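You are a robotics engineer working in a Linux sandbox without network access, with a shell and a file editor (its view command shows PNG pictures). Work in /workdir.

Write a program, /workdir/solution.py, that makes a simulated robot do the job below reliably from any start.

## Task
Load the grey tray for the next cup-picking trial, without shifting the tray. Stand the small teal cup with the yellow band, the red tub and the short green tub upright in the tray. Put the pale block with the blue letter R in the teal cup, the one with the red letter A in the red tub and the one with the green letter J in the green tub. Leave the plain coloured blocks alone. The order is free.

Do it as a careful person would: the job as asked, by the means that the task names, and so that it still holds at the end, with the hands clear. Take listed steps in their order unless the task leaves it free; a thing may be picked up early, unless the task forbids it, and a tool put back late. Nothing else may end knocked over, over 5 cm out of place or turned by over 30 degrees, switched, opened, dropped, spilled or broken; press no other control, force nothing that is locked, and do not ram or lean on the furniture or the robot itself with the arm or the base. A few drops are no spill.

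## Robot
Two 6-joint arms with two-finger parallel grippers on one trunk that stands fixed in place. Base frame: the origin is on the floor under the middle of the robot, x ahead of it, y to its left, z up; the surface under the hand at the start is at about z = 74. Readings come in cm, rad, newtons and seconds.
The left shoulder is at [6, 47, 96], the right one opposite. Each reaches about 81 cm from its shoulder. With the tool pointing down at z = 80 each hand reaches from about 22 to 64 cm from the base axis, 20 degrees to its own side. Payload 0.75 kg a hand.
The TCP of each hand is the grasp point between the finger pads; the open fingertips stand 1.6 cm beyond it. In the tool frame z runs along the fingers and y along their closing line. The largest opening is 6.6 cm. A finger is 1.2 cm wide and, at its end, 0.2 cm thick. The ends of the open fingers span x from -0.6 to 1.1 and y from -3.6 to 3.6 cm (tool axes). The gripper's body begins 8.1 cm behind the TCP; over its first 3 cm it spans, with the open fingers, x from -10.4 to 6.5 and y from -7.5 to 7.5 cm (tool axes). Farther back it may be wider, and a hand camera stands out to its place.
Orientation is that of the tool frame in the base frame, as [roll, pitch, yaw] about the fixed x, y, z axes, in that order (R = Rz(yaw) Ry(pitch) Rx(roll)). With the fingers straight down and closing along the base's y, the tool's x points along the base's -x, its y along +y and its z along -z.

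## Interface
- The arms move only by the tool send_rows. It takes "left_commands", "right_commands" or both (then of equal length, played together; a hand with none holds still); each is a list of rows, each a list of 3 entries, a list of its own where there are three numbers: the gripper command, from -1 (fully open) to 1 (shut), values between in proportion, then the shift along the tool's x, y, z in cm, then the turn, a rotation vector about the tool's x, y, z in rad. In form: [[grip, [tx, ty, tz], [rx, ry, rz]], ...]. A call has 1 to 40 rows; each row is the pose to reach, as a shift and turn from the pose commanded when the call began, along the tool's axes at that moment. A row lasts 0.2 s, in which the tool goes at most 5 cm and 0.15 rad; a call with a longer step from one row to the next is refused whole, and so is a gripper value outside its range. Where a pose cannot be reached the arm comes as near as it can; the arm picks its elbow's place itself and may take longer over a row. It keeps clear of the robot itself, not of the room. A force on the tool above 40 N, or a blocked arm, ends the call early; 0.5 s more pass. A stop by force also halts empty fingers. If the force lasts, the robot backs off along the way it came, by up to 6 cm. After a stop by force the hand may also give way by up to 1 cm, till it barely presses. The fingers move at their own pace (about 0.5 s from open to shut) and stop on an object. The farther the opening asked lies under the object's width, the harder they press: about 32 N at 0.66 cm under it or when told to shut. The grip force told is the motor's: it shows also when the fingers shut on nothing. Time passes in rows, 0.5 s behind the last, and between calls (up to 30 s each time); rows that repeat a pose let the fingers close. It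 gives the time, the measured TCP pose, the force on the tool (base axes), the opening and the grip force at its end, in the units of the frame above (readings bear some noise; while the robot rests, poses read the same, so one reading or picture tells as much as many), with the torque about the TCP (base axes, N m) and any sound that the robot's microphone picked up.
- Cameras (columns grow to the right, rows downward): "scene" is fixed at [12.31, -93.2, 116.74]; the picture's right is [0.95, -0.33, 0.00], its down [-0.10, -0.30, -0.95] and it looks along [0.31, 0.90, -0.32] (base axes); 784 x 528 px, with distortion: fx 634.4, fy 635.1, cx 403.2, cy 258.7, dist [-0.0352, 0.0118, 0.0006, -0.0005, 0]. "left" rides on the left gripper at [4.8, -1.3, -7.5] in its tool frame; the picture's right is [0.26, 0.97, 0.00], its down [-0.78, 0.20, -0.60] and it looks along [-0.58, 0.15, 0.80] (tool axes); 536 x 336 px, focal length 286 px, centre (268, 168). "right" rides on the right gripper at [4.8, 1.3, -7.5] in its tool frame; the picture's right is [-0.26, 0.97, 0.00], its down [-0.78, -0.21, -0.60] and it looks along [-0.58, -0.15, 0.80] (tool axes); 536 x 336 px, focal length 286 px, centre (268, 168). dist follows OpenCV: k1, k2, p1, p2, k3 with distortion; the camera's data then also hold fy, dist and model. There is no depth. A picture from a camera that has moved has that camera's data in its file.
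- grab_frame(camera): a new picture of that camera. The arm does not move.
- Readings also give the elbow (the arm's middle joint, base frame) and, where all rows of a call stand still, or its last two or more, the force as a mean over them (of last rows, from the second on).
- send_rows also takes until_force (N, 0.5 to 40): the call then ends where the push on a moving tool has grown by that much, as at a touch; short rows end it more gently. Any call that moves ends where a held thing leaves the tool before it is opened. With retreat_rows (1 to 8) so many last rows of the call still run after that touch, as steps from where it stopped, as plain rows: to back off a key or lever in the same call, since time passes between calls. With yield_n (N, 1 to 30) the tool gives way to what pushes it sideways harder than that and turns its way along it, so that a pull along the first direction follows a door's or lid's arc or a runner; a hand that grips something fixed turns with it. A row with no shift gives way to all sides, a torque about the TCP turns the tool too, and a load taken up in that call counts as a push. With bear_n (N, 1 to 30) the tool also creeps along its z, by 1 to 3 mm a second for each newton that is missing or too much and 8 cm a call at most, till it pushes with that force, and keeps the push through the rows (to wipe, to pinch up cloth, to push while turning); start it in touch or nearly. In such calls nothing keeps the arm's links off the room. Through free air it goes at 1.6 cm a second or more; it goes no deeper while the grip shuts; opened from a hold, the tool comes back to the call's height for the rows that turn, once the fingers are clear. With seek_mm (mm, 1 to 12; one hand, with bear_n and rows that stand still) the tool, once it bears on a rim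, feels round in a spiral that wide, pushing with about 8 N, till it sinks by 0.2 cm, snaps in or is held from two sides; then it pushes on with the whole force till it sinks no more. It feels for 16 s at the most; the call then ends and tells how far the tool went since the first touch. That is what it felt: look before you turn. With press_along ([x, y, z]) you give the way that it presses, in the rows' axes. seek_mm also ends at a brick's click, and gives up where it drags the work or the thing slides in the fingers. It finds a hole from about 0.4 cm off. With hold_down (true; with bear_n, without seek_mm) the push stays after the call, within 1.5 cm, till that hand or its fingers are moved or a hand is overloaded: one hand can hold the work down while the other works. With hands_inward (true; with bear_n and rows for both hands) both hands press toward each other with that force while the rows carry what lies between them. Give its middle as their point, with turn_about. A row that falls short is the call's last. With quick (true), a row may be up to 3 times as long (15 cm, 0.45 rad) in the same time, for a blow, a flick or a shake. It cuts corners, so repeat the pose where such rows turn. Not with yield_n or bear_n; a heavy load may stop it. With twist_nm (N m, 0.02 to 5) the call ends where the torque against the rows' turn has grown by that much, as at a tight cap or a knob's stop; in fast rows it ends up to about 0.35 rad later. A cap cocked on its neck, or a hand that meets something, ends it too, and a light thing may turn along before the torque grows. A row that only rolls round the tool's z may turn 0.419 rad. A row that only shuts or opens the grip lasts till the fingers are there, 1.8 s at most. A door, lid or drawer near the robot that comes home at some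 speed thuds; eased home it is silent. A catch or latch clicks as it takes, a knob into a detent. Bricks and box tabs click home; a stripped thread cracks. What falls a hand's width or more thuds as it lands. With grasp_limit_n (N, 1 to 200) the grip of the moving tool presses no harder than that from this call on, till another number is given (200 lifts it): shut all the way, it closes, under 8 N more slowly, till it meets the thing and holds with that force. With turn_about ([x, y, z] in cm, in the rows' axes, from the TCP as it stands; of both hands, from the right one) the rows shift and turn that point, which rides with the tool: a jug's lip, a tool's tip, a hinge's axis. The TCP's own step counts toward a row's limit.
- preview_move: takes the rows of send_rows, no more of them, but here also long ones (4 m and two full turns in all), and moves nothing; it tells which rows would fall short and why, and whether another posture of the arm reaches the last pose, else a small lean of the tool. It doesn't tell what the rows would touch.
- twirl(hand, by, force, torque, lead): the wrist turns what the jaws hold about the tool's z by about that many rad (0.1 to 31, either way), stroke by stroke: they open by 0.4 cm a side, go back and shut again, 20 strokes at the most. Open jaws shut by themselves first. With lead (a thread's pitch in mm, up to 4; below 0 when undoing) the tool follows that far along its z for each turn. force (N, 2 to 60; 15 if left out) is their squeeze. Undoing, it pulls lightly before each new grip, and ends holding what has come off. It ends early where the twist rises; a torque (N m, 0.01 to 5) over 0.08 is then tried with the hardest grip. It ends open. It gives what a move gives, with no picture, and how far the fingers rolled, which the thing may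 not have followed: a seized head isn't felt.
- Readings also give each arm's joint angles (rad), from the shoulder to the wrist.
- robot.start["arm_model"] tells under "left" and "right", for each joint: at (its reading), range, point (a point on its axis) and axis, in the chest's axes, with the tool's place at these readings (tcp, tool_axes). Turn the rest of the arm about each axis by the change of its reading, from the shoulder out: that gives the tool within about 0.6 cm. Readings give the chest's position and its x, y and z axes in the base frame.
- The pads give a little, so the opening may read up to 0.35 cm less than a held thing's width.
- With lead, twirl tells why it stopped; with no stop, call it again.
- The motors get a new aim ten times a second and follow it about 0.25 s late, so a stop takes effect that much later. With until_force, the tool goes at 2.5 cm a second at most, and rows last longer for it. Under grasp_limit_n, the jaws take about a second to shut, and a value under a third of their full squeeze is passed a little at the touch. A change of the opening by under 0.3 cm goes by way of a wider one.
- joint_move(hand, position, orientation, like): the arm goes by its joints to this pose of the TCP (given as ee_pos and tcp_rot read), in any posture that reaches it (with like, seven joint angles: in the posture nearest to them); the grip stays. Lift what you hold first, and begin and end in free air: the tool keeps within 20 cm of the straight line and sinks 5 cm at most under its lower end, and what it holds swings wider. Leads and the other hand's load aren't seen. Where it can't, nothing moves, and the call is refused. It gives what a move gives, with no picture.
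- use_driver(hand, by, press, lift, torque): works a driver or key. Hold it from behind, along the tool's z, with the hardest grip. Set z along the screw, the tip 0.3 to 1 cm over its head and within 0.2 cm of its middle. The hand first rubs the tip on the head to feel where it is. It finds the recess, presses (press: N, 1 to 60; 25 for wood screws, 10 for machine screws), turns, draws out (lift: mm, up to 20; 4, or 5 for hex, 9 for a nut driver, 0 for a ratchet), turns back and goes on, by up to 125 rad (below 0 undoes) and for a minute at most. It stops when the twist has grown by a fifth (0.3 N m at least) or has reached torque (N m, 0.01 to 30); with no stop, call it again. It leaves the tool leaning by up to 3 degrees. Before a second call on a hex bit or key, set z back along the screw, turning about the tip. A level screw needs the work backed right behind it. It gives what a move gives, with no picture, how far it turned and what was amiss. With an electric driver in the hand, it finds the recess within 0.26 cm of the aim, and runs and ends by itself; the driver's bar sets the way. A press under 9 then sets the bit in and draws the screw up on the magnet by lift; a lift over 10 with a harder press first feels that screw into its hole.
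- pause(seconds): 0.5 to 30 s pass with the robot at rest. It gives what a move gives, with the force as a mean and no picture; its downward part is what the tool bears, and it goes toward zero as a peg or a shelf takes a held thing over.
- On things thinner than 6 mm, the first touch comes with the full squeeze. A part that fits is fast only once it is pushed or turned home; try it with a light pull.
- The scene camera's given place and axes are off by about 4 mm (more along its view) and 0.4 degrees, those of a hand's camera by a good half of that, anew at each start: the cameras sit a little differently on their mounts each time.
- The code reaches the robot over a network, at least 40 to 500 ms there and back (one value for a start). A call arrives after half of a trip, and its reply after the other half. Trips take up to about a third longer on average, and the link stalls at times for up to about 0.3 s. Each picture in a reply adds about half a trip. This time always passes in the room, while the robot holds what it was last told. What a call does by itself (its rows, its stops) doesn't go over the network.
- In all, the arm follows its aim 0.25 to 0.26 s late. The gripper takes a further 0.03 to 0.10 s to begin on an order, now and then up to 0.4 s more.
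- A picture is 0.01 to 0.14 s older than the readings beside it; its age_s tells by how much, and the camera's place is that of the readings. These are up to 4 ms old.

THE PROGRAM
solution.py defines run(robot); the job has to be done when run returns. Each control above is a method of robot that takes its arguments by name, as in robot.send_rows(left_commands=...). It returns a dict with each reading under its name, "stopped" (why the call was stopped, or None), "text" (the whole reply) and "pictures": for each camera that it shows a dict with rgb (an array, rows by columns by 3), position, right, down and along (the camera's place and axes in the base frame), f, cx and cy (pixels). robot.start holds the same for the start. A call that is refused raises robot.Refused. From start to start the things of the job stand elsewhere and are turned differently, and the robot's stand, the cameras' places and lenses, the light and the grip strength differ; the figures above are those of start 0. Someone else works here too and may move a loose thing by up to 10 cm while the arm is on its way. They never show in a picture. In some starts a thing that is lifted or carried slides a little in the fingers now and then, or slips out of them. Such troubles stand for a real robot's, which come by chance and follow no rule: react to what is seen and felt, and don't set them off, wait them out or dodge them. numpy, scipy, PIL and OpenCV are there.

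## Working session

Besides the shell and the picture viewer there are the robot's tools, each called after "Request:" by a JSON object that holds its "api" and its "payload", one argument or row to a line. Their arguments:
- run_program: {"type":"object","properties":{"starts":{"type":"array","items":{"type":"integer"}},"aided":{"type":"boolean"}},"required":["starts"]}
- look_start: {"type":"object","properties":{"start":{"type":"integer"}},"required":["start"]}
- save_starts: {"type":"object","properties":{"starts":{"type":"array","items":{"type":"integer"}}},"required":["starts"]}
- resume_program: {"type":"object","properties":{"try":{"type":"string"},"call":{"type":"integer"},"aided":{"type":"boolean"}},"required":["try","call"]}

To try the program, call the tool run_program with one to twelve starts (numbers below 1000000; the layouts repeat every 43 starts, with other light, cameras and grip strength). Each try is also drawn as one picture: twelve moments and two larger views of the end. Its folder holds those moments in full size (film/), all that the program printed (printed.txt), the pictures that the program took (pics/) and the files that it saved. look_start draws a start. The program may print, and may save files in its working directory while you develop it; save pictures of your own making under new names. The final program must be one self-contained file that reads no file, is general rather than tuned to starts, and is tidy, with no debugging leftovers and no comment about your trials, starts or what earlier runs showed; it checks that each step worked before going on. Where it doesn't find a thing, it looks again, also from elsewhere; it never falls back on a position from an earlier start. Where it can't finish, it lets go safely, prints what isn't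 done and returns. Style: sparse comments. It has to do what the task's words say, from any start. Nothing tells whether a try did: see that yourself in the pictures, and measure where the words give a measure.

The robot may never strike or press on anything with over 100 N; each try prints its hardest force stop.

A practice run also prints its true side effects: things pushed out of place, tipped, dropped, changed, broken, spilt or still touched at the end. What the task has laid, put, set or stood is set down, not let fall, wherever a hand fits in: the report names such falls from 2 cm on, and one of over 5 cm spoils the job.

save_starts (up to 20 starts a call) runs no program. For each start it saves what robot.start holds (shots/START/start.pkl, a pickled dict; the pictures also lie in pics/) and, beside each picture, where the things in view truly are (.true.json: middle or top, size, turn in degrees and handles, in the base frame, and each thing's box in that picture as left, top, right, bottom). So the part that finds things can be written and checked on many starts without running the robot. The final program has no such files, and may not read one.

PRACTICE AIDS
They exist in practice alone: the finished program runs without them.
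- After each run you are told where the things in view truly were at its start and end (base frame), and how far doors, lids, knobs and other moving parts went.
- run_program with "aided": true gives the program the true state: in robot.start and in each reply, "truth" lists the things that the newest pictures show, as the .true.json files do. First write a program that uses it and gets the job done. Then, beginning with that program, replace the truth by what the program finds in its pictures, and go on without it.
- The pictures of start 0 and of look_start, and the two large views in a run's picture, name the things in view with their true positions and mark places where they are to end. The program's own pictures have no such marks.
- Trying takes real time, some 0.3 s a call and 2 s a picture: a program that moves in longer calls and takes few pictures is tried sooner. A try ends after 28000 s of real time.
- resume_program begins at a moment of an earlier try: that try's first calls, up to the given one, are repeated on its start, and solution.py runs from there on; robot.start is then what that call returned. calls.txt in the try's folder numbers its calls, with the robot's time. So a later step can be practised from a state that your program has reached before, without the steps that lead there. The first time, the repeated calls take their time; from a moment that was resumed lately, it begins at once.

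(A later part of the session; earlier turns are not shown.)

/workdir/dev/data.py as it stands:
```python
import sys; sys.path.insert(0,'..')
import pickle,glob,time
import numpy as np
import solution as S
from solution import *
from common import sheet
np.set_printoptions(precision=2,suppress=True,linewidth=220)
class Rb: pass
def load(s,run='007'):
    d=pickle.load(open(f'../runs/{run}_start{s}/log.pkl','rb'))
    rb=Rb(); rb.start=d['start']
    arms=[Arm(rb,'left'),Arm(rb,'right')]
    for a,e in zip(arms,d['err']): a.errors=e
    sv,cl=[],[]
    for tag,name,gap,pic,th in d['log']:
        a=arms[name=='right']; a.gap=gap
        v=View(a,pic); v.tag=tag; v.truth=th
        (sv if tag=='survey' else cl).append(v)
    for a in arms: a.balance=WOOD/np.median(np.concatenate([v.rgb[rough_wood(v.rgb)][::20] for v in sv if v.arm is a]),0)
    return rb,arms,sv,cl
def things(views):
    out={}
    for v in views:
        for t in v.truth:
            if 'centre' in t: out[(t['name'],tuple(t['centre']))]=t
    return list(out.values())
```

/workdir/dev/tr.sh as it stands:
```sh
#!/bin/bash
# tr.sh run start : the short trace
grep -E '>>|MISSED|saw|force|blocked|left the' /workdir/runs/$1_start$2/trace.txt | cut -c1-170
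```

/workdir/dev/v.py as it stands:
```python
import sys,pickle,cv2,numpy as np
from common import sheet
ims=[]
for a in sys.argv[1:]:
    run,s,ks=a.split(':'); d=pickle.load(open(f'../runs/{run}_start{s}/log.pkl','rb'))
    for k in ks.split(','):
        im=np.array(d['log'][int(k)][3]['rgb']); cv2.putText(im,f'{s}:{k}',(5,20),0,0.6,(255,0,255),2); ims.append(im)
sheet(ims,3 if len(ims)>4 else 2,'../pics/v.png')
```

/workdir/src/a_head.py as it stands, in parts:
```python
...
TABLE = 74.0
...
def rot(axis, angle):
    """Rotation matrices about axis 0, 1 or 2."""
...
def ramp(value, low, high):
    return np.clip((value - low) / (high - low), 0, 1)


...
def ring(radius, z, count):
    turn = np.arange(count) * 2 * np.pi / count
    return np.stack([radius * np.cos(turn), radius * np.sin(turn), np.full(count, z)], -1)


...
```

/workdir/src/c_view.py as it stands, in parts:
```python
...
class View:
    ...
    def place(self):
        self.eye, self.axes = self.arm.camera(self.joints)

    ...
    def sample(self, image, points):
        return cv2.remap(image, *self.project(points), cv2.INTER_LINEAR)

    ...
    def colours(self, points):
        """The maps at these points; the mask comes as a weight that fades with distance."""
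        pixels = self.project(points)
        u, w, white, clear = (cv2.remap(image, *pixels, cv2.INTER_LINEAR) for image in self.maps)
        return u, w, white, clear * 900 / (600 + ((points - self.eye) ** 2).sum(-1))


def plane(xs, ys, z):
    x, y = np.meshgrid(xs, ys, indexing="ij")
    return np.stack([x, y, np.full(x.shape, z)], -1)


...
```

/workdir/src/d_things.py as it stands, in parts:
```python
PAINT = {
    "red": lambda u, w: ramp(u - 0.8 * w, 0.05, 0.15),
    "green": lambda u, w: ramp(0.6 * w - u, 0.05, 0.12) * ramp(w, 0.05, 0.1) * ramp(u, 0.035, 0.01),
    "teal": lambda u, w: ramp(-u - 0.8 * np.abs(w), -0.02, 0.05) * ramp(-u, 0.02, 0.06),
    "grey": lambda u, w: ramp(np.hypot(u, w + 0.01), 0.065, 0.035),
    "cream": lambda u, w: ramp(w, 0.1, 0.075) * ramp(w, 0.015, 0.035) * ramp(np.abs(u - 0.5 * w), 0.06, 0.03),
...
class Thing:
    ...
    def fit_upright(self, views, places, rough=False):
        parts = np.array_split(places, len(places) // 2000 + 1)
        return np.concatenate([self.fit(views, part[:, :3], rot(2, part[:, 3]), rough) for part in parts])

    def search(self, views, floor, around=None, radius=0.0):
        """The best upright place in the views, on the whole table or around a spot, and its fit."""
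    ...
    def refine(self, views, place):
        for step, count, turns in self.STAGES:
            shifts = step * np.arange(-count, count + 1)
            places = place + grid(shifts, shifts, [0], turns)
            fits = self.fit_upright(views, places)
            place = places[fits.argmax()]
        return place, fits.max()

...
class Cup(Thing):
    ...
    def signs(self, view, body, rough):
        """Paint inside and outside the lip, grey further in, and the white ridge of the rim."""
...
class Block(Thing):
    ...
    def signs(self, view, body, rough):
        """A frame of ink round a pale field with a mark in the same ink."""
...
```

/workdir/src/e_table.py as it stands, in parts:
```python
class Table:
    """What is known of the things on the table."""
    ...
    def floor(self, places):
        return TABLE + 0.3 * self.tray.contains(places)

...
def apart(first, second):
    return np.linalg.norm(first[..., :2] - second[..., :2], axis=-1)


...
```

```bash
cd /workdir; dev/tr.sh 012 11 | head -40; grep -n -A14 'plan block A' runs/012_start11/trace.txt | cut -c1-200| head -60
```

```text
>> plan block A left 0.02 0 0.0 [43.7  12.27 82.2   0.  ] 4.976454830783555 5.654866776461628
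       saw block A [35.44 11.11 77.4   0.26] [0.72] 
       saw block A [35.44 11.13 77.4   0.27] [0.74] 
>>    cup check 5.4 [ 0.78 -0.04  0.    0.  ] 0.04887211787533123 3.3
>> Trying again: the red tub is not where it was
       saw block A [35.46 11.   77.4   0.26] [0.6] 
       saw red tub [43.66 12.3  82.1   0.  ] [0.62] [np.False_]
>> plan block A left 0.02 0 0.0 [43.66 12.3  82.2   0.  ] 4.976454830783555 5.654866776461628
       saw block A [35.51 11.   77.4   0.26] [0.73] 
       saw block A [35.49 11.05 77.4   0.28] [0.74] 
>>    cup check 5.4 [1.18 0.55 0.   0.  ] 0.09849653154887164 3.3
>> Trying again: the red tub is not where it was
       saw block A [35.53 11.12 77.4   0.26] [0.59] 
       saw red tub [43.65 12.33 82.1   0.  ] [0.63] [np.False_]
>> plan block A left 0.02 0 0.0 [43.65 12.33 82.2   0.  ] 4.971921905584122 5.654866776461628
       saw block A [35.56 11.15 77.4   0.24] [0.72] 
       saw block A [35.61 11.1  77.4   0.26] [0.74] 
>>    cup check 5.4 [0.55 0.39 0.   0.  ] 0.03325861096832597 3.3
>> Trying again: the red tub is not where it was
       saw block A [35.4  11.25 77.4   0.25] [0.61] 
       saw red tub [43.78 12.4  82.1   0.  ] [0.63] [np.False_]
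>> plan block A left 0.02 0 0.0 [43.78 12.4  82.2   0.  ] 4.9669219055841225 5.654866776461628
       saw block A [35.47 11.25 77.4   0.26] [0.73] 
       saw block A [35.5  11.22 77.4   0.26] [0.74] 
>>    cup check 5.4 [0.75 0.11 0.   0.  ] 0.03462694564867109 3.3
>> Trying again: the red tub is not where it was
       saw block A [35.52 11.07 77.4   0.26] [0.59] 
       saw red tub [43.78 12.36 82.1   0.  ] [0.63] [np.False_]
>> plan block A left 0.02 0 0.0 [43.78 12.36 82.2   0.  ] 4.971921905584122 5.654866776461628
       saw block A [35.52 11.07 77.4   0.24] [0.72] 
       saw block A [35.55 11.07 77.4   0.26] [0.75] 
>>    cup check 5.4 [0.62 0.74 0.   0.  ] 0.03534057083023535 3.3
>> Trying again: the red tub is not where it was
       saw block A [35.55 11.03 77.4   0.25] [0.6] 
       saw red tub [43.81 12.41 82.1   0.  ] [0.64] [np.False_]
>> plan block A left 0.02 0 0.0 [43.81 12.41 82.2   0.  ] 4.9614548307835555 5.654866776461628
       saw block A [35.55 11.   77.4   0.26] [0.73] 
       saw block A [35.56 11.05 77.4   0.26] [0.74] 
>>    cup check 5.4 [1.07 1.18 0.   0.  ] 0.66091885823308 3.3
>>    cup check 0 [-0.03  0.    0.    0.  ] 0.4986774266519949 3.3
31:>> plan block A left 0.02 0 0.0 [43.7  12.27 82.2   0.  ] 4.976454830783555 5.654866776461628
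32-  76.5 r n18 [ 27.48 -44.45 104.12] gap 6.6 F[12.4  0.   6.6]  
33-  80.5 l n17 [34.9 13.8 86.8] gap 6.6 F[ 2.7 -1.7  7.3]  
34-       picture 14 
35-       saw block A [35.44 11.11 77.4   0.26] [0.72] 
36-  82.7 l n 6 [35.51 10.28 80.45] gap 5.0 F[-8.7 13.2  3.6]  
37-       picture 15 
38-       saw block A [35.44 11.13 77.4   0.27] [0.74] 
39-  84.8 l n 6 [35.49 10.22 77.82] gap 5.0 F[ 3.5 -3.9  5.2]  
40-  85.8 l n 2 [35.24 10.49 77.5 ] gap 5.0 F[  9.6 -14.   -5.3]  
41-  86.7 l n 2 [35.3  10.55 77.58] gap 5.0 F[-3.4  3.3 -8.6]  
42-  87.7 l n 2 [35.35 10.51 77.68] gap 5.0 F[ 0.3 -0.9 -8.3]  
43-       settle [ 0.07 -0.18 -0.07] -> [-0.07  0.11 -0.21]
44-  88.8 l n 2 [35.41 10.48 77.76] gap 3.3 F[ 4.  -4.  -1.4]  
45-  91.4 l n10 [35.47 10.54 87.27] gap 3.3 F[-1.7  0.7 -9.9]  letter bl [35.4, 10.9, 85.3] y-165.0 t0
--
69:>> plan block A left 0.02 0 0.0 [43.66 12.3  82.2   0.  ] 4.976454830783555 5.654866776461628
70- 118.6 l n 9 [34.94 13.52 86.31] gap 6.6 F[ 3.3 -1.5  6.2]  
71-       picture 19 
72-       saw block A [35.51 11.   77.4   0.26] [0.73] 
73- 120.8 l n 6 [35.24 10.41 80.3 ] gap 5.0 F[-10.7  14.4   3.2]  
74-       picture 20 
75-       saw block A [35.49 11.05 77.4   0.28] [0.74] 
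76- 123.0 l n 6 [35.58 10.03 78.02] gap 5.0 F[-7.9  8.5  5. ]  
77- 123.9 l n 2 [35.57 10.17 77.97] gap 5.0 F[-3.3  3.3  2.2]  
78-       settle [ 0.12 -0.29  0.13] -> [ 0.1  -0.15  0.08]
79- 125.1 l n 2 [35.55 10.18 77.96] gap 3.3 F[-0.7  0.6  3.7]  letter bl [35.5, 10.8, 75.7] y-165.0 t1
80- 127.7 l n10 [35.5  10.33 86.87] gap 3.3 F[  0.9   2.7 -10.5]  
81- 128.6 l n 2 [35.57 10.07 87.63] gap 3.3 F[ 0.5 -0.8 -9.3]  letter bl [35.5, 10.7, 85.4] y-165.0 t0
82-       settle [-0.07  0.13 -0.7 ] -> [-0.   -0.13  0.06]
83- 131.0 l n 9 [42.46 11.07 89.13] gap 3.3 F[-16.9  14.8  -2.2]  letter bl [42.1, 11.5, 86.9] y-127.0 t1
--
103:>> plan block A left 0.02 0 0.0 [43.65 12.33 82.2   0.  ] 4.971921905584122 5.654866776461628
104- 153.8 l n 9 [34.67 13.57 86.04] gap 6.6 F[ 1.1 -1.   5.5]  
105-       picture 24 
106-       saw block A [35.56 11.15 77.4   0.24] [0.72] 
107- 155.9 l n 6 [35.46 10.61 80.47] gap 5.0 F[-10.6  13.5   4.4]  
108-       picture 25 
109-       saw block A [35.61 11.1  77.4   0.26] [0.74] 
110- 158.0 l n 6 [35.61 10.45 77.64] gap 5.0 F[-9.5 13.1  4.8]  
111- 159.0 l n 2 [35.64 10.22 77.64] gap 5.0 F[ 3.2 -3.7 -5. ]  
112- 159.9 l n 2 [35.51 10.33 77.54] gap 5.0 F[ 12.6 -15.7  -6.7]  
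113- 160.9 l n 2 [35.54 10.33 77.72] gap 5.0 F[  9.2 -11.1  -9.6]  
114-       settle [ 0.02  0.09 -0.25] -> [-0.04 -0.03 -0.17]
115- 162.6 l n 2 [35.48 10.4  77.76] gap 3.3 F[ 10.5 -13.9  -1.5]  
116- 165.1 l n10 [35.49 10.66 87.34] gap 3.3 F[-0.9  0.8 -9.3]  letter bl [35.4, 11.2, 85.3] y-166.0 t0
117-       settle [-0.01  0.23 -0.03] -> [-0.01  0.23 -0.03]
--
138:>> plan block A left 0.02 0 0.0 [43.78 12.4  82.2   0.  ] 4.9669219055841225 5.654866776461628
139- 190.4 l n 9 [34.87 13.8  86.41] gap 6.6 F[ 2.  -2.4  6.5]  
140-       picture 29 
141-       saw block A [35.47 11.25 77.4   0.26] [0.73] 
142- 192.6 l n 6 [35.38 10.57 80.49] gap 5.0 F[-10.3  14.2   3.6]  
143-       picture 30 
144-       saw block A [35.5  11.22 77.4   0.26] [0.74] 
145- 194.9 l n 6 [35.37 10.36 77.8 ] gap 5.0 F[-1.2  1.4  6.1]  
146-       settle [-0.1  -0.13 -0.09] -> [-0.1  -0.13 -0.09]
147- 196.0 l n 2 [35.42 10.39 77.72] gap 3.3 F[ 1.4 -1.7  6.9]  
148- 198.6 l n10 [35.3  10.38 86.55] gap 3.3 F[ 1.   1.6 -9.3]  letter bl [35.2, 11.1, 84.5] y-166.0 t1
149- 199.5 l n 2 [35.39 10.29 87.39] gap 3.3 F[ 10.  -13.8  -4.8]  
```

```bash
cd /workdir; sed -n 45,52p runs/012_start11/trace.txt | cut -c1-200; cd dev; python v.py 012:11:16,21,26,41,42,17
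```

```text
  91.4 l n10 [35.47 10.54 87.27] gap 3.3 F[-1.7  0.7 -9.9]  letter bl [35.4, 10.9, 85.3] y-165.0 t0
       settle [ 0.04  0.03 -0.1 ] -> [ 0.04  0.03 -0.1 ]
  94.0 l n10 [42.57 11.82 88.63] gap 3.3 F[-14.7  14.2  -1.7]  letter bl [42.4, 12.1, 86.6] y-127.0 t1
       picture 16 
>>    cup check 5.4 [ 0.78 -0.04  0.    0.  ] 0.04887211787533123 3.3
>> Trying again: the red tub is not where it was
  95.4 l n 4 [42.65 11.7  87.65] gap 3.3 F[-7.2  6.5  2.9]  letter bl [42.5, 12.0, 85.7] y-127.0 t1
       settle [ 0.08 -0.12  0.28] -> [ 0.08 -0.12  0.28]
```

View /workdir/pics/v.png

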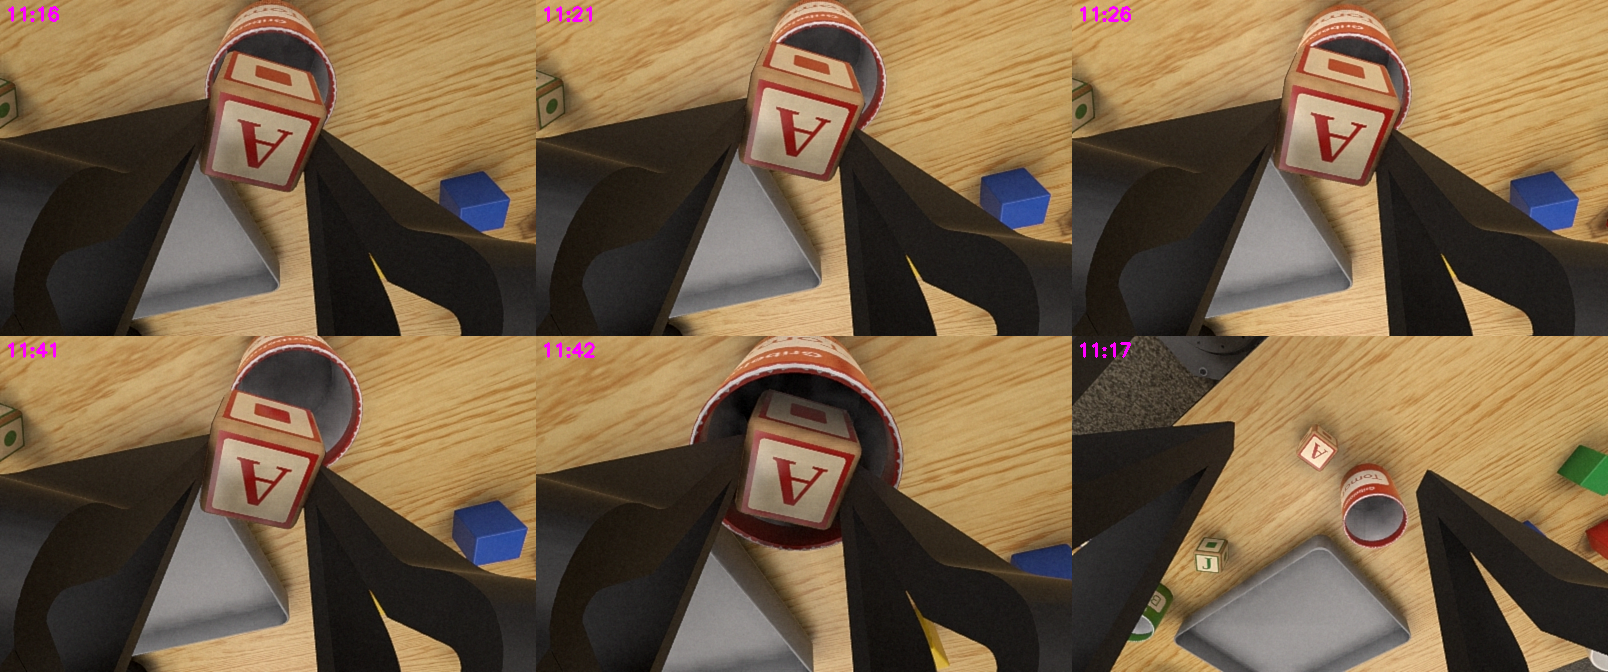

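```bash
cd /workdir; for r in 011_start0 011_start5 011_start3 012_start7 012_start8 012_start10; do echo == $r; grep -m1 -B9 -A8 'not where' runs/$r/trace.txt | grep -v settle | sed 's/ F\[[^]]*\]//' | cut -c1-150; done
```

```text
== 011_start0
       saw block A [26.88  9.85 77.4   0.78] [0.78] 
  85.6 l n 6 [27.1  11.8  77.95] gap 5.0  
  87.2 l n 2 [27.11 11.88 77.83] gap 3.29  
  89.2 l n 7 [27.13 11.84 82.5 ] gap 3.29  letter bl [26.0, 10.2, 80.4] y137.0 t0
  92.1 l n12 [39.35  7.33 88.56] gap 3.29  letter bl [38.5, 6.0, 86.4] y128.0 t1
       picture 16 
>>    cup check 5.4 [1.11 0.85 0.   0.  ] 0.026908620690058446 3.29
>> Trying again: the red tub is not where it was
  93.7 l n 4 [39.35  7.27 87.48] gap 3.29  letter bl [38.5, 6.0, 85.3] y128.0 t1
  96.7 l n12 [27.09 11.86 82.84] gap 3.29  letter bl [26.0, 10.3, 80.7] y135.0 t0
  98.4 l n 6 [26.91 11.79 79.23] gap 3.29  letter bl [25.8, 10.2, 77.1] y135.0 t1
 100.4 l n 7 [26.96 11.75 77.83] gap 3.29  
 102.2 l n 3 [26.97 11.83 77.61] gap 4.9  
 104.2 l n 7 [26.81 11.86 80.66] gap 4.9  
== 011_start5
 174.5 r n 3 [ 50.79 -37.12  82.36] gap 2.38  
 176.7 r n 7 [ 50.58 -37.03  85.57] gap 2.38  
 178.4 r n 5 [ 48.67 -37.69  90.67] gap 6.6  
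       picture 27 
       saw teal cup [ 50.29 -37.59  82.1    0.  ] [0.8] [np.True_]
>> plan red tub right 0.01 0 -3.2 [ 52.22 -16.58  82.4    0.  ] 0.9424777960769379 0.9424777960769379
 182.1 r n11 [ 42.98 -10.38  91.  ] gap 6.6  
       picture 28 
       saw red tub [50.81 -4.95 82.4   0.  ] [0.85] [None]
>> Trying again: the red tub is not where it was
>> plan teal cup right 0.01 0 -3.2 [ 52.22 -16.58  82.4    0.  ] 0.3141592653589793 0.9424777960769379
 185.8 r n12 [ 47.58 -38.19  90.52] gap 6.6  
       picture 29 
       saw teal cup [ 50.33 -37.59  82.1    0.  ] [0.81] [np.True_]
 188.2 r n 6 [ 49.59 -34.2   85.22] gap 3.0  
       picture 30 
       saw teal cup [ 50.29 -37.59  82.1    0.  ] [0.77] [np.True_]
 190.9 r n 7 [ 49.59 -34.07  81.69] gap 3.0  
== 011_start3
       picture 14 
       saw block A [32.27 -2.06 77.4   0.3 ] [0.71] 
  97.6 l n 6 [32.48 -1.84 80.28] gap 4.99  letter bl [26.8, -8.5, 75.7] y-163.0 t0
       picture 15 
       MISSED block A [32.27 -2.06 77.4   0.3 ] [0.] 
 103.2 l n20 [ 28.29  44.73 103.72] gap 4.99  
 106.9 r n14 [29.05 -6.87 98.67] gap 6.6  
       picture 16 
       saw block A [26.93 -8.58 77.4   0.3 ] [0.64] 
>> Trying again: the block A is not where it was
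>> plan block A left 0.87 0.15 0.0 [48.86 20.66 82.2   0.  ] 5.011454830783555 5.654866776461628
 111.5 r n14 [ 27.89 -43.78 104.16] gap 6.6  
 116.2 l n19 [26.16 -4.51 86.07] gap 6.6  
       picture 17 
       saw block A [26.93 -8.59 77.4   0.3 ] [0.75] 
 119.4 l n 6 [26.92 -8.68 80.37] gap 4.99  
       picture 18 
       saw block A [27.   -8.54 77.4   0.28] [0.73] 
== 012_start7
       picture 32 
       saw block J [24.34  1.32 77.4  -0.05] [0.75] 
 218.8 r n 6 [24.98  2.31 80.4 ] gap 4.99  letter bl [28.0, 10.3, 75.7] y-87.0 t0
       picture 33 
       MISSED block J [24.34  1.32 77.4  -0.05] [0.] 
 224.3 r n20 [ 28.99 -43.36 103.95] gap 4.99  
 227.9 l n14 [22.12  6.7  99.16] gap 6.59  
       picture 34 
       saw block J [27.48 10.19 77.4   0.08] [0.58] 
>> Trying again: the block J is not where it was
>> plan block J right 2.07 -0.15 0.0 [ 21.78 -34.9   79.7    0.  ] 4.79238898038469 0.0
 232.2 l n14 [ 28.2   43.63 104.36] gap 6.59  
 237.1 r n20 [27.89 11.61 87.37] gap 6.59  
       picture 35 
       saw block J [27.37 10.14 77.4   0.05] [0.76] 
 239.9 r n 6 [27.6  10.68 80.7 ] gap 4.99  
       picture 36 
       saw block J [27.34 10.07 77.4   0.05] [0.8] 
== 012_start8
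 151.7 r n12 [ 28.48 -13.27  86.65] gap 6.6  
       picture 23 
       saw block R [ 31.77 -11.61  77.4    0.36] [0.75] 
 154.1 r n 6 [ 31.37 -12.08  80.37] gap 5.0  letter bl [24.1, -13.2, 75.7] y-167.0 t0
       picture 24 
       MISSED block R [ 31.77 -11.61  77.4    0.36] [0.] 
 157.6 r n12 [ 27.88 -16.7   98.28] gap 6.6  
       picture 25 
       saw block R [ 24.69 -13.29  77.4    0.21] [0.62] 
>> Trying again: the block R is not where it was
>> plan block R right 0.51 0 0.0 [ 58.77 -50.13  82.2    0.  ] 3.351125578789226 0.0
 163.8 r n25 [ 27.27 -13.05  86.52] gap 6.6  
       picture 26 
       saw block R [ 24.62 -13.24  77.4    0.22] [0.56] 
 166.0 r n 6 [ 24.22 -13.72  80.72] gap 5.0  
       picture 27 
       saw block R [ 24.62 -13.19  77.4    0.24] [0.75] 
 168.2 r n 6 [ 24.05 -13.74  77.93] gap 5.0  
== 012_start10
 251.1 r n 3 [ 33.94 -45.26  79.94] gap 2.39  
 253.3 r n 7 [ 33.84 -45.18  83.73] gap 2.39  
 255.1 r n 5 [ 32.51 -45.1   88.14] gap 6.58  
       picture 36 
       saw green tub [ 34.04 -45.39  79.6    0.  ] [0.8] [np.True_]
>> plan teal cup right 0.0 0 3.2 [ 46.6  -12.25  82.4    0.  ] 0.6283185307179586 0.6283185307179586
 258.8 r n12 [ 36.15 -18.14  90.52] gap 6.58  
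       picture 37 
       saw teal cup [ 46.69 -12.25  82.4    0.  ] [0.83] [None]
>> Trying again: the teal cup is not where it was
>> plan green tub right 0.0 0 3.2 [ 52.1  -20.75  79.9    0.  ] 0.0 0.3141592653589793
 262.7 r n12 [ 30.69 -45.29  88.01] gap 6.58  
       picture 38 
       saw green tub [ 33.97 -45.39  79.6    0.  ] [0.79] [np.True_]
 265.2 r n 6 [ 33.79 -48.49  82.76] gap 2.98  
       picture 39 
       saw green tub [ 34.04 -45.36  79.6    0.  ] [0.66] [np.True_]
 267.7 r n 6 [ 34.26 -48.37  79.9 ] gap 2.98  
```

```bash
cd /workdir/dev; cat > e22.py <<'E'
from data import *
import sys
from multiprocessing import Pool
NAMES={'red tub':'red tomato tub','teal cup':'small cup','green tub':'green bean tub'}
def one(a):
    run,s=a
    rb,arms,sv,cl=load(s,run); T=Table()
    T.tray.place,_=T.tray.search(sv,lambda p:TABLE)
    rows=[]; crops=[]; trays=[]
    for k,v in enumerate(cl):
        if v.gap>2 and v.gap<4: continue
        tr=T.tray
        def wsum(place):
            body=lambda pts: (place[:3]+pts@rot(2,place[3]).T)[None]
            return np.mean([w.mean() for _,w in tr.signs(v,body,False)])
        pl,fit=tr.search([v],lambda p:TABLE,tr.place,12.5)
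        own=tr.fit_upright([v],tr.place[None])[0]
        trays.append((s,k+len(sv),v.gap,own,wsum(tr.place),fit,wsum(pl) if pl is not None else 0,apart(pl,tr.place) if pl is not None else 0))
        if v.gap<2: continue
        for cup in T.cups:
            t=[t for t in v.truth if t['name']==NAMES[cup.name] and 'centre' in t]
            if not t: continue
            c=np.array(t[0]['centre'])
            if c[2]>79: continue
            pl,fit=cup.search([v],T.floor,c,12)
            if pl is None: continue
            pl2,fit2=cup.refine([v],np.r_[c[:2],T.floor(c)+cup.height,0])
            has=any(b['name']=='letter block' and 'centre' in b and np.linalg.norm(np.array(b['centre'])[:2]-c[:2])<2 for b in v.truth)
            rows.append((s,k+len(sv),cup.name,fit,*(pl-np.r_[c,0])[:2],np.linalg.norm(v.eye-pl[:3]),np.arctan2(apart(v.eye,pl),v.eye[2]-pl[2])))
    return rows,trays
if __name__=='__main__':
    R=Pool(2).map(one,[('011',s) for s in range(6)]+[('012',s) for s in range(6,14)])
    pickle.dump(R,open('/tmp/e22.pkl','wb'))
E
time OMP_NUM_THREADS=1 python e22.py; python - <<'E'
import pickle,numpy as np
np.set_printoptions(precision=2,suppress=True,linewidth=200)
R=pickle.load(open('/tmp/e22.pkl','rb'))
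T=np.array([t for r in R for t in r[1]])
print(len(T)); bad=T[(T[:,5]>0.35)&(T[:,3]<0.5*T[:,5])]
print('s k gap own w fit w apart'); print(bad[np.argsort(-bad[:,5])][:20])
print('held'); H=T[T[:,2]<2]; print(H[:,[0,1,3,4,5,6,7]])
E
```

```text
592
s k gap own w fit w apart
[[12.   62.    6.59  0.17  0.14  0.54  0.17  2.44]
 [ 9.   32.    6.58  0.15  0.15  0.53  0.16  1.8 ]
 [ 3.   50.    6.6   0.16  0.13  0.53  0.16  3.42]
 [12.   47.    6.59  0.18  0.14  0.53  0.17  2.51]
 [ 3.   66.    6.6   0.21  0.13  0.53  0.16  3.68]
 [12.   32.    6.59  0.16  0.15  0.52  0.18  2.51]
 [ 9.   47.    6.58  0.14  0.15  0.51  0.15  1.55]
 [12.   77.    6.59  0.18  0.14  0.51  0.17  2.51]
 [ 9.   77.    6.58  0.14  0.14  0.51  0.15  1.8 ]
 [ 3.   35.    6.6   0.19  0.14  0.5   0.18  2.59]
 [ 9.   62.    6.58  0.13  0.13  0.5   0.16  1.8 ]
 [11.   97.    5.    0.    0.01  0.49  0.14  3.14]
 [11.   81.    5.    0.    0.01  0.49  0.14  3.34]
 [11.   49.    5.    0.03  0.02  0.49  0.14  4.16]
 [11.   65.    5.    0.15  0.04  0.48  0.14  1.56]
 [11.   19.    6.6   0.23  0.13  0.47  0.14  4.56]
 [ 3.   51.    4.99  0.1   0.04  0.45  0.12  6.05]
 [ 3.   67.    4.99  0.13  0.04  0.45  0.12  6.08]
 [ 7.   33.    4.99  0.    0.    0.4   0.13  1.84]
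 [11.   40.    5.    0.16  0.04  0.39  0.1  12.37]]
held
[[ 0.   26.    0.17  0.17  0.21  0.1  10.32]
 [ 0.   35.    0.27  0.07  0.33  0.08  5.8 ]
 [ 0.   44.    0.29  0.09  0.19  0.11  3.89]
 [ 1.   21.    0.41  0.11  0.26  0.1   5.05]
 [ 1.   30.    0.06  0.1   0.15  0.11  6.89]
 [ 1.   39.    0.14  0.17  0.08  0.13  1.77]
 [ 2.   21.    0.16  0.18  0.18  0.18  0.5 ]
 [ 2.   30.    0.28  0.16  0.25  0.14  0.54]
 [ 2.   39.    0.18  0.14  0.16  0.12  4.85]
 [ 3.   24.    0.11  0.19  0.19  0.19  0.45]
 [ 3.   33.    0.19  0.12  0.12  0.1   1.84]
 [ 3.   73.    0.33  0.09  0.38  0.1   1.21]
 [ 4.   21.    0.31  0.12  0.23  0.12  0.95]
 [ 4.   30.    0.24  0.1   0.28  0.11  9.11]
 [ 4.   39.    0.42  0.15  0.39  0.15  4.53]
 [ 5.   21.    0.19  0.25  0.1   0.21  2.02]
 [ 5.   31.    0.3   0.25  0.36  0.24  0.  ]
 [ 5.   40.    0.26  0.17  0.16  0.17  1.7 ]
 [ 6.   21.    0.23  0.2   0.17  0.19  3.98]
 [ 6.   30.    0.16  0.13  0.13  0.14  1.12]
 [ 6.   39.    0.09  0.06  0.2   0.08  0.5 ]
 [ 7.   21.    0.4   0.16  0.35  0.14  1.22]
 [ 7.   30.    0.12  0.19  0.11  0.12  3.59]
 [ 7.   42.    0.15  0.15  0.17  0.13  3.7 ]
 [ 8.   21.    0.02  0.12  0.07  0.09  7.12]
 [ 8.   33.    0.5   0.18  0.51  0.18  0.1 ]
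 [ 8.   42.    0.19  0.06  0.22  0.07  1.61]
 [ 9.   21.    0.29  0.09  0.29  0.12  9.97]
 [ 9.   30.    0.43  0.27  0.24  0.11  7.63]
 [10.   21.    0.18  0.18  0.21  0.2   0.92]
 [10.   30.    0.12  0.1   0.15  0.12 11.5 ]
 [10.   40.    0.15  0.13  0.2   0.13  3.  ]
 [11.   46.    0.25  0.18  0.22  0.18  3.  ]
 [12.   21.    0.21  0.19  0.13  0.27  3.36]
 [12.   30.    0.18  0.1   0.16  0.07  5.64]
 [13.   21.    0.33  0.15  0.35  0.16  1.12]
 [13.   30.    0.38  0.15  0.13  0.12  1.17]
 [13.   39.    0.05  0.12  0.07  0.17  2.69]]
real	0m48.005s
user	1m22.675s
sys	0m2.449s
```

```bash
cd /workdir/dev; cat > e23.py <<'E'
from data import *
from multiprocessing import Pool
NAMES={'red tub':'red tomato tub','teal cup':'small cup','green tub':'green bean tub'}
def one(a):
    run,s=a
    rb,arms,sv,cl=load(s,run); T=Table()
    T.tray.place,_=T.tray.search(sv,lambda p:TABLE)
    rows=[]
    known=[]
    for k,v in enumerate(sv+cl):
        for t in v.truth:
            if t['name']=='letter block' and 'centre' in t and t['centre'][2]<77 and t['centre'][2]>76: known.append(k)
    filled={c.name:False for c in T.cups}
    for k,v in enumerate(sv+cl):
        for ci,cup in enumerate(T.cups):
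            t=[t for t in v.truth if t['name']==NAMES[cup.name] and 'centre' in t]
            if not t: continue
            c=np.array(t[0]['centre'])
            if c[2]>79: continue
            if any(b['name']=='letter block' and 'centre' in b and np.linalg.norm(np.array(b['centre'])[:2]-c[:2])<2 and b['centre'][2]<77 for b in v.truth): filled[cup.name]=True
            if v.gap<4: continue
            pl,fit=cup.search([v],T.floor,c,12)
            if pl is None: continue
            cup.place=pl
            top = cup.body(np.concatenate([ring(r, 3.9 - cup.height, int(r * 14)) for r in (0.4, 0.9, 1.4, 1.9)]))
            mouth = top + (v.eye - top) * (pl[2] - top[:, 2:]) / (v.eye[2] - top[:, 2:])
            u, w, wh, weight = v.colours(mouth[None])
            weight = weight * (np.linalg.norm(mouth - pl[:3], axis=1) < 2.7)
            ws=weight.sum()+1e-9
            warm=(np.maximum(PAINT["cream"](u, w), PAINT["wood"](u, w)) * weight).sum()/ws
            mu,mw,mh=[(x*weight).sum()/ws for x in (u,w,wh)]
            sd=np.sqrt((((u-mu)**2+(w-mw)**2)*weight).sum()/ws); sh=np.sqrt((((wh-mh)**2)*weight).sum()/ws)
            ng=(ramp(np.hypot(u,w+0.01),0.04,0.07)*weight).sum()/ws
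            g=np.linspace(-3.4,3.4,64); im=v.sample(v.rgb,plane(pl[0]+g,pl[1]+g,pl[2]))
            rows.append(((s,k,ci,filled[cup.name],fit,apart(pl,c),np.linalg.norm(v.eye-pl[:3]),np.arctan2(apart(v.eye,pl),v.eye[2]-pl[2]),(weight>0.3).mean(),warm,sd,sh,ng),im))
    return rows
if __name__=='__main__':
    R=Pool(2).map(one,[('011',s) for s in range(6)]+[('012',s) for s in range(6,14)])
    pickle.dump(sum(R,[]),open('/tmp/e23.pkl','wb'))
E
time OMP_NUM_THREADS=1 python e23.py; python - <<'E'
import pickle,numpy as np
np.set_printoptions(precision=3,suppress=True,linewidth=200)
R=pickle.load(open('/tmp/e23.pkl','rb')); T=np.array([r[0] for r in R],float)
print('errors by fit')
for lo,hi in((.2,.3),(.3,.4),(.4,.5),(.5,.6),(.6,1)):
    m=(T[:,4]>lo)&(T[:,4]<=hi); print(lo,m.sum(),np.percentile(T[m,5],[50,90,99,100]))
for vis in (0.45,0.7):
  for ci in range(3):
    for f in (0,1):
        m=(T[:,2]==ci)&(T[:,3]==f)&(T[:,4]>0.45)&(T[:,8]>vis)
        print(vis,ci,f,m.sum(),*[np.percentile(T[m,j],[0,10,90,100]) for j in (9,10,12)])
E
```

```text
errors by fit
0.2 40 [ 0.579  4.535 11.207 13.697]
0.3 58 [ 0.42   0.943  8.182 12.737]
0.4 63 [0.421 0.799 5.552 8.508]
0.5 111 [0.386 0.745 0.993 1.132]
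0.6 501 [0.392 0.706 1.224 1.436]
0.45 0 0 48 [0. 0. 0. 0.] [0.003 0.004 0.008 0.009] [0. 0. 0. 0.]
0.45 0 1 45 [0.022 0.074 0.439 0.516] [0.032 0.036 0.097 0.121] [0.226 0.303 0.88  0.983]
0.45 1 0 29 [0. 0. 0. 0.] [0.003 0.003 0.007 0.008] [0. 0. 0. 0.]
0.45 1 1 95 [0.035 0.154 0.404 0.484] [0.018 0.03  0.069 0.09 ] [0.004 0.103 0.474 0.584]
0.45 2 0 60 [0. 0. 0. 0.] [0.002 0.003 0.006 0.006] [0. 0. 0. 0.]
0.45 2 1 78 [0.413 0.479 0.754 0.84 ] [0.023 0.044 0.099 0.108] [0.246 0.568 0.857 0.904]
0.7 0 0 26 [0. 0. 0. 0.] [0.003 0.004 0.008 0.008] [0. 0. 0. 0.]
0.7 0 1 17 [0.204 0.33  0.448 0.452] [0.05  0.058 0.101 0.121] [0.298 0.73  0.877 0.891]
0.7 1 0 21 [0. 0. 0. 0.] [0.003 0.003 0.007 0.008] [0. 0. 0. 0.]
0.7 1 1 65 [0.076 0.173 0.414 0.484] [0.024 0.031 0.067 0.085] [0.065 0.143 0.486 0.584]
0.7 2 0 51 [0. 0. 0. 0.] [0.002 0.003 0.005 0.006] [0. 0. 0. 0.]
0.7 2 1 69 [0.447 0.497 0.753 0.834] [0.025 0.045 0.1   0.108] [0.246 0.533 0.86  0.904]
real	0m33.676s
user	0m56.267s
sys	0m1.962s
```

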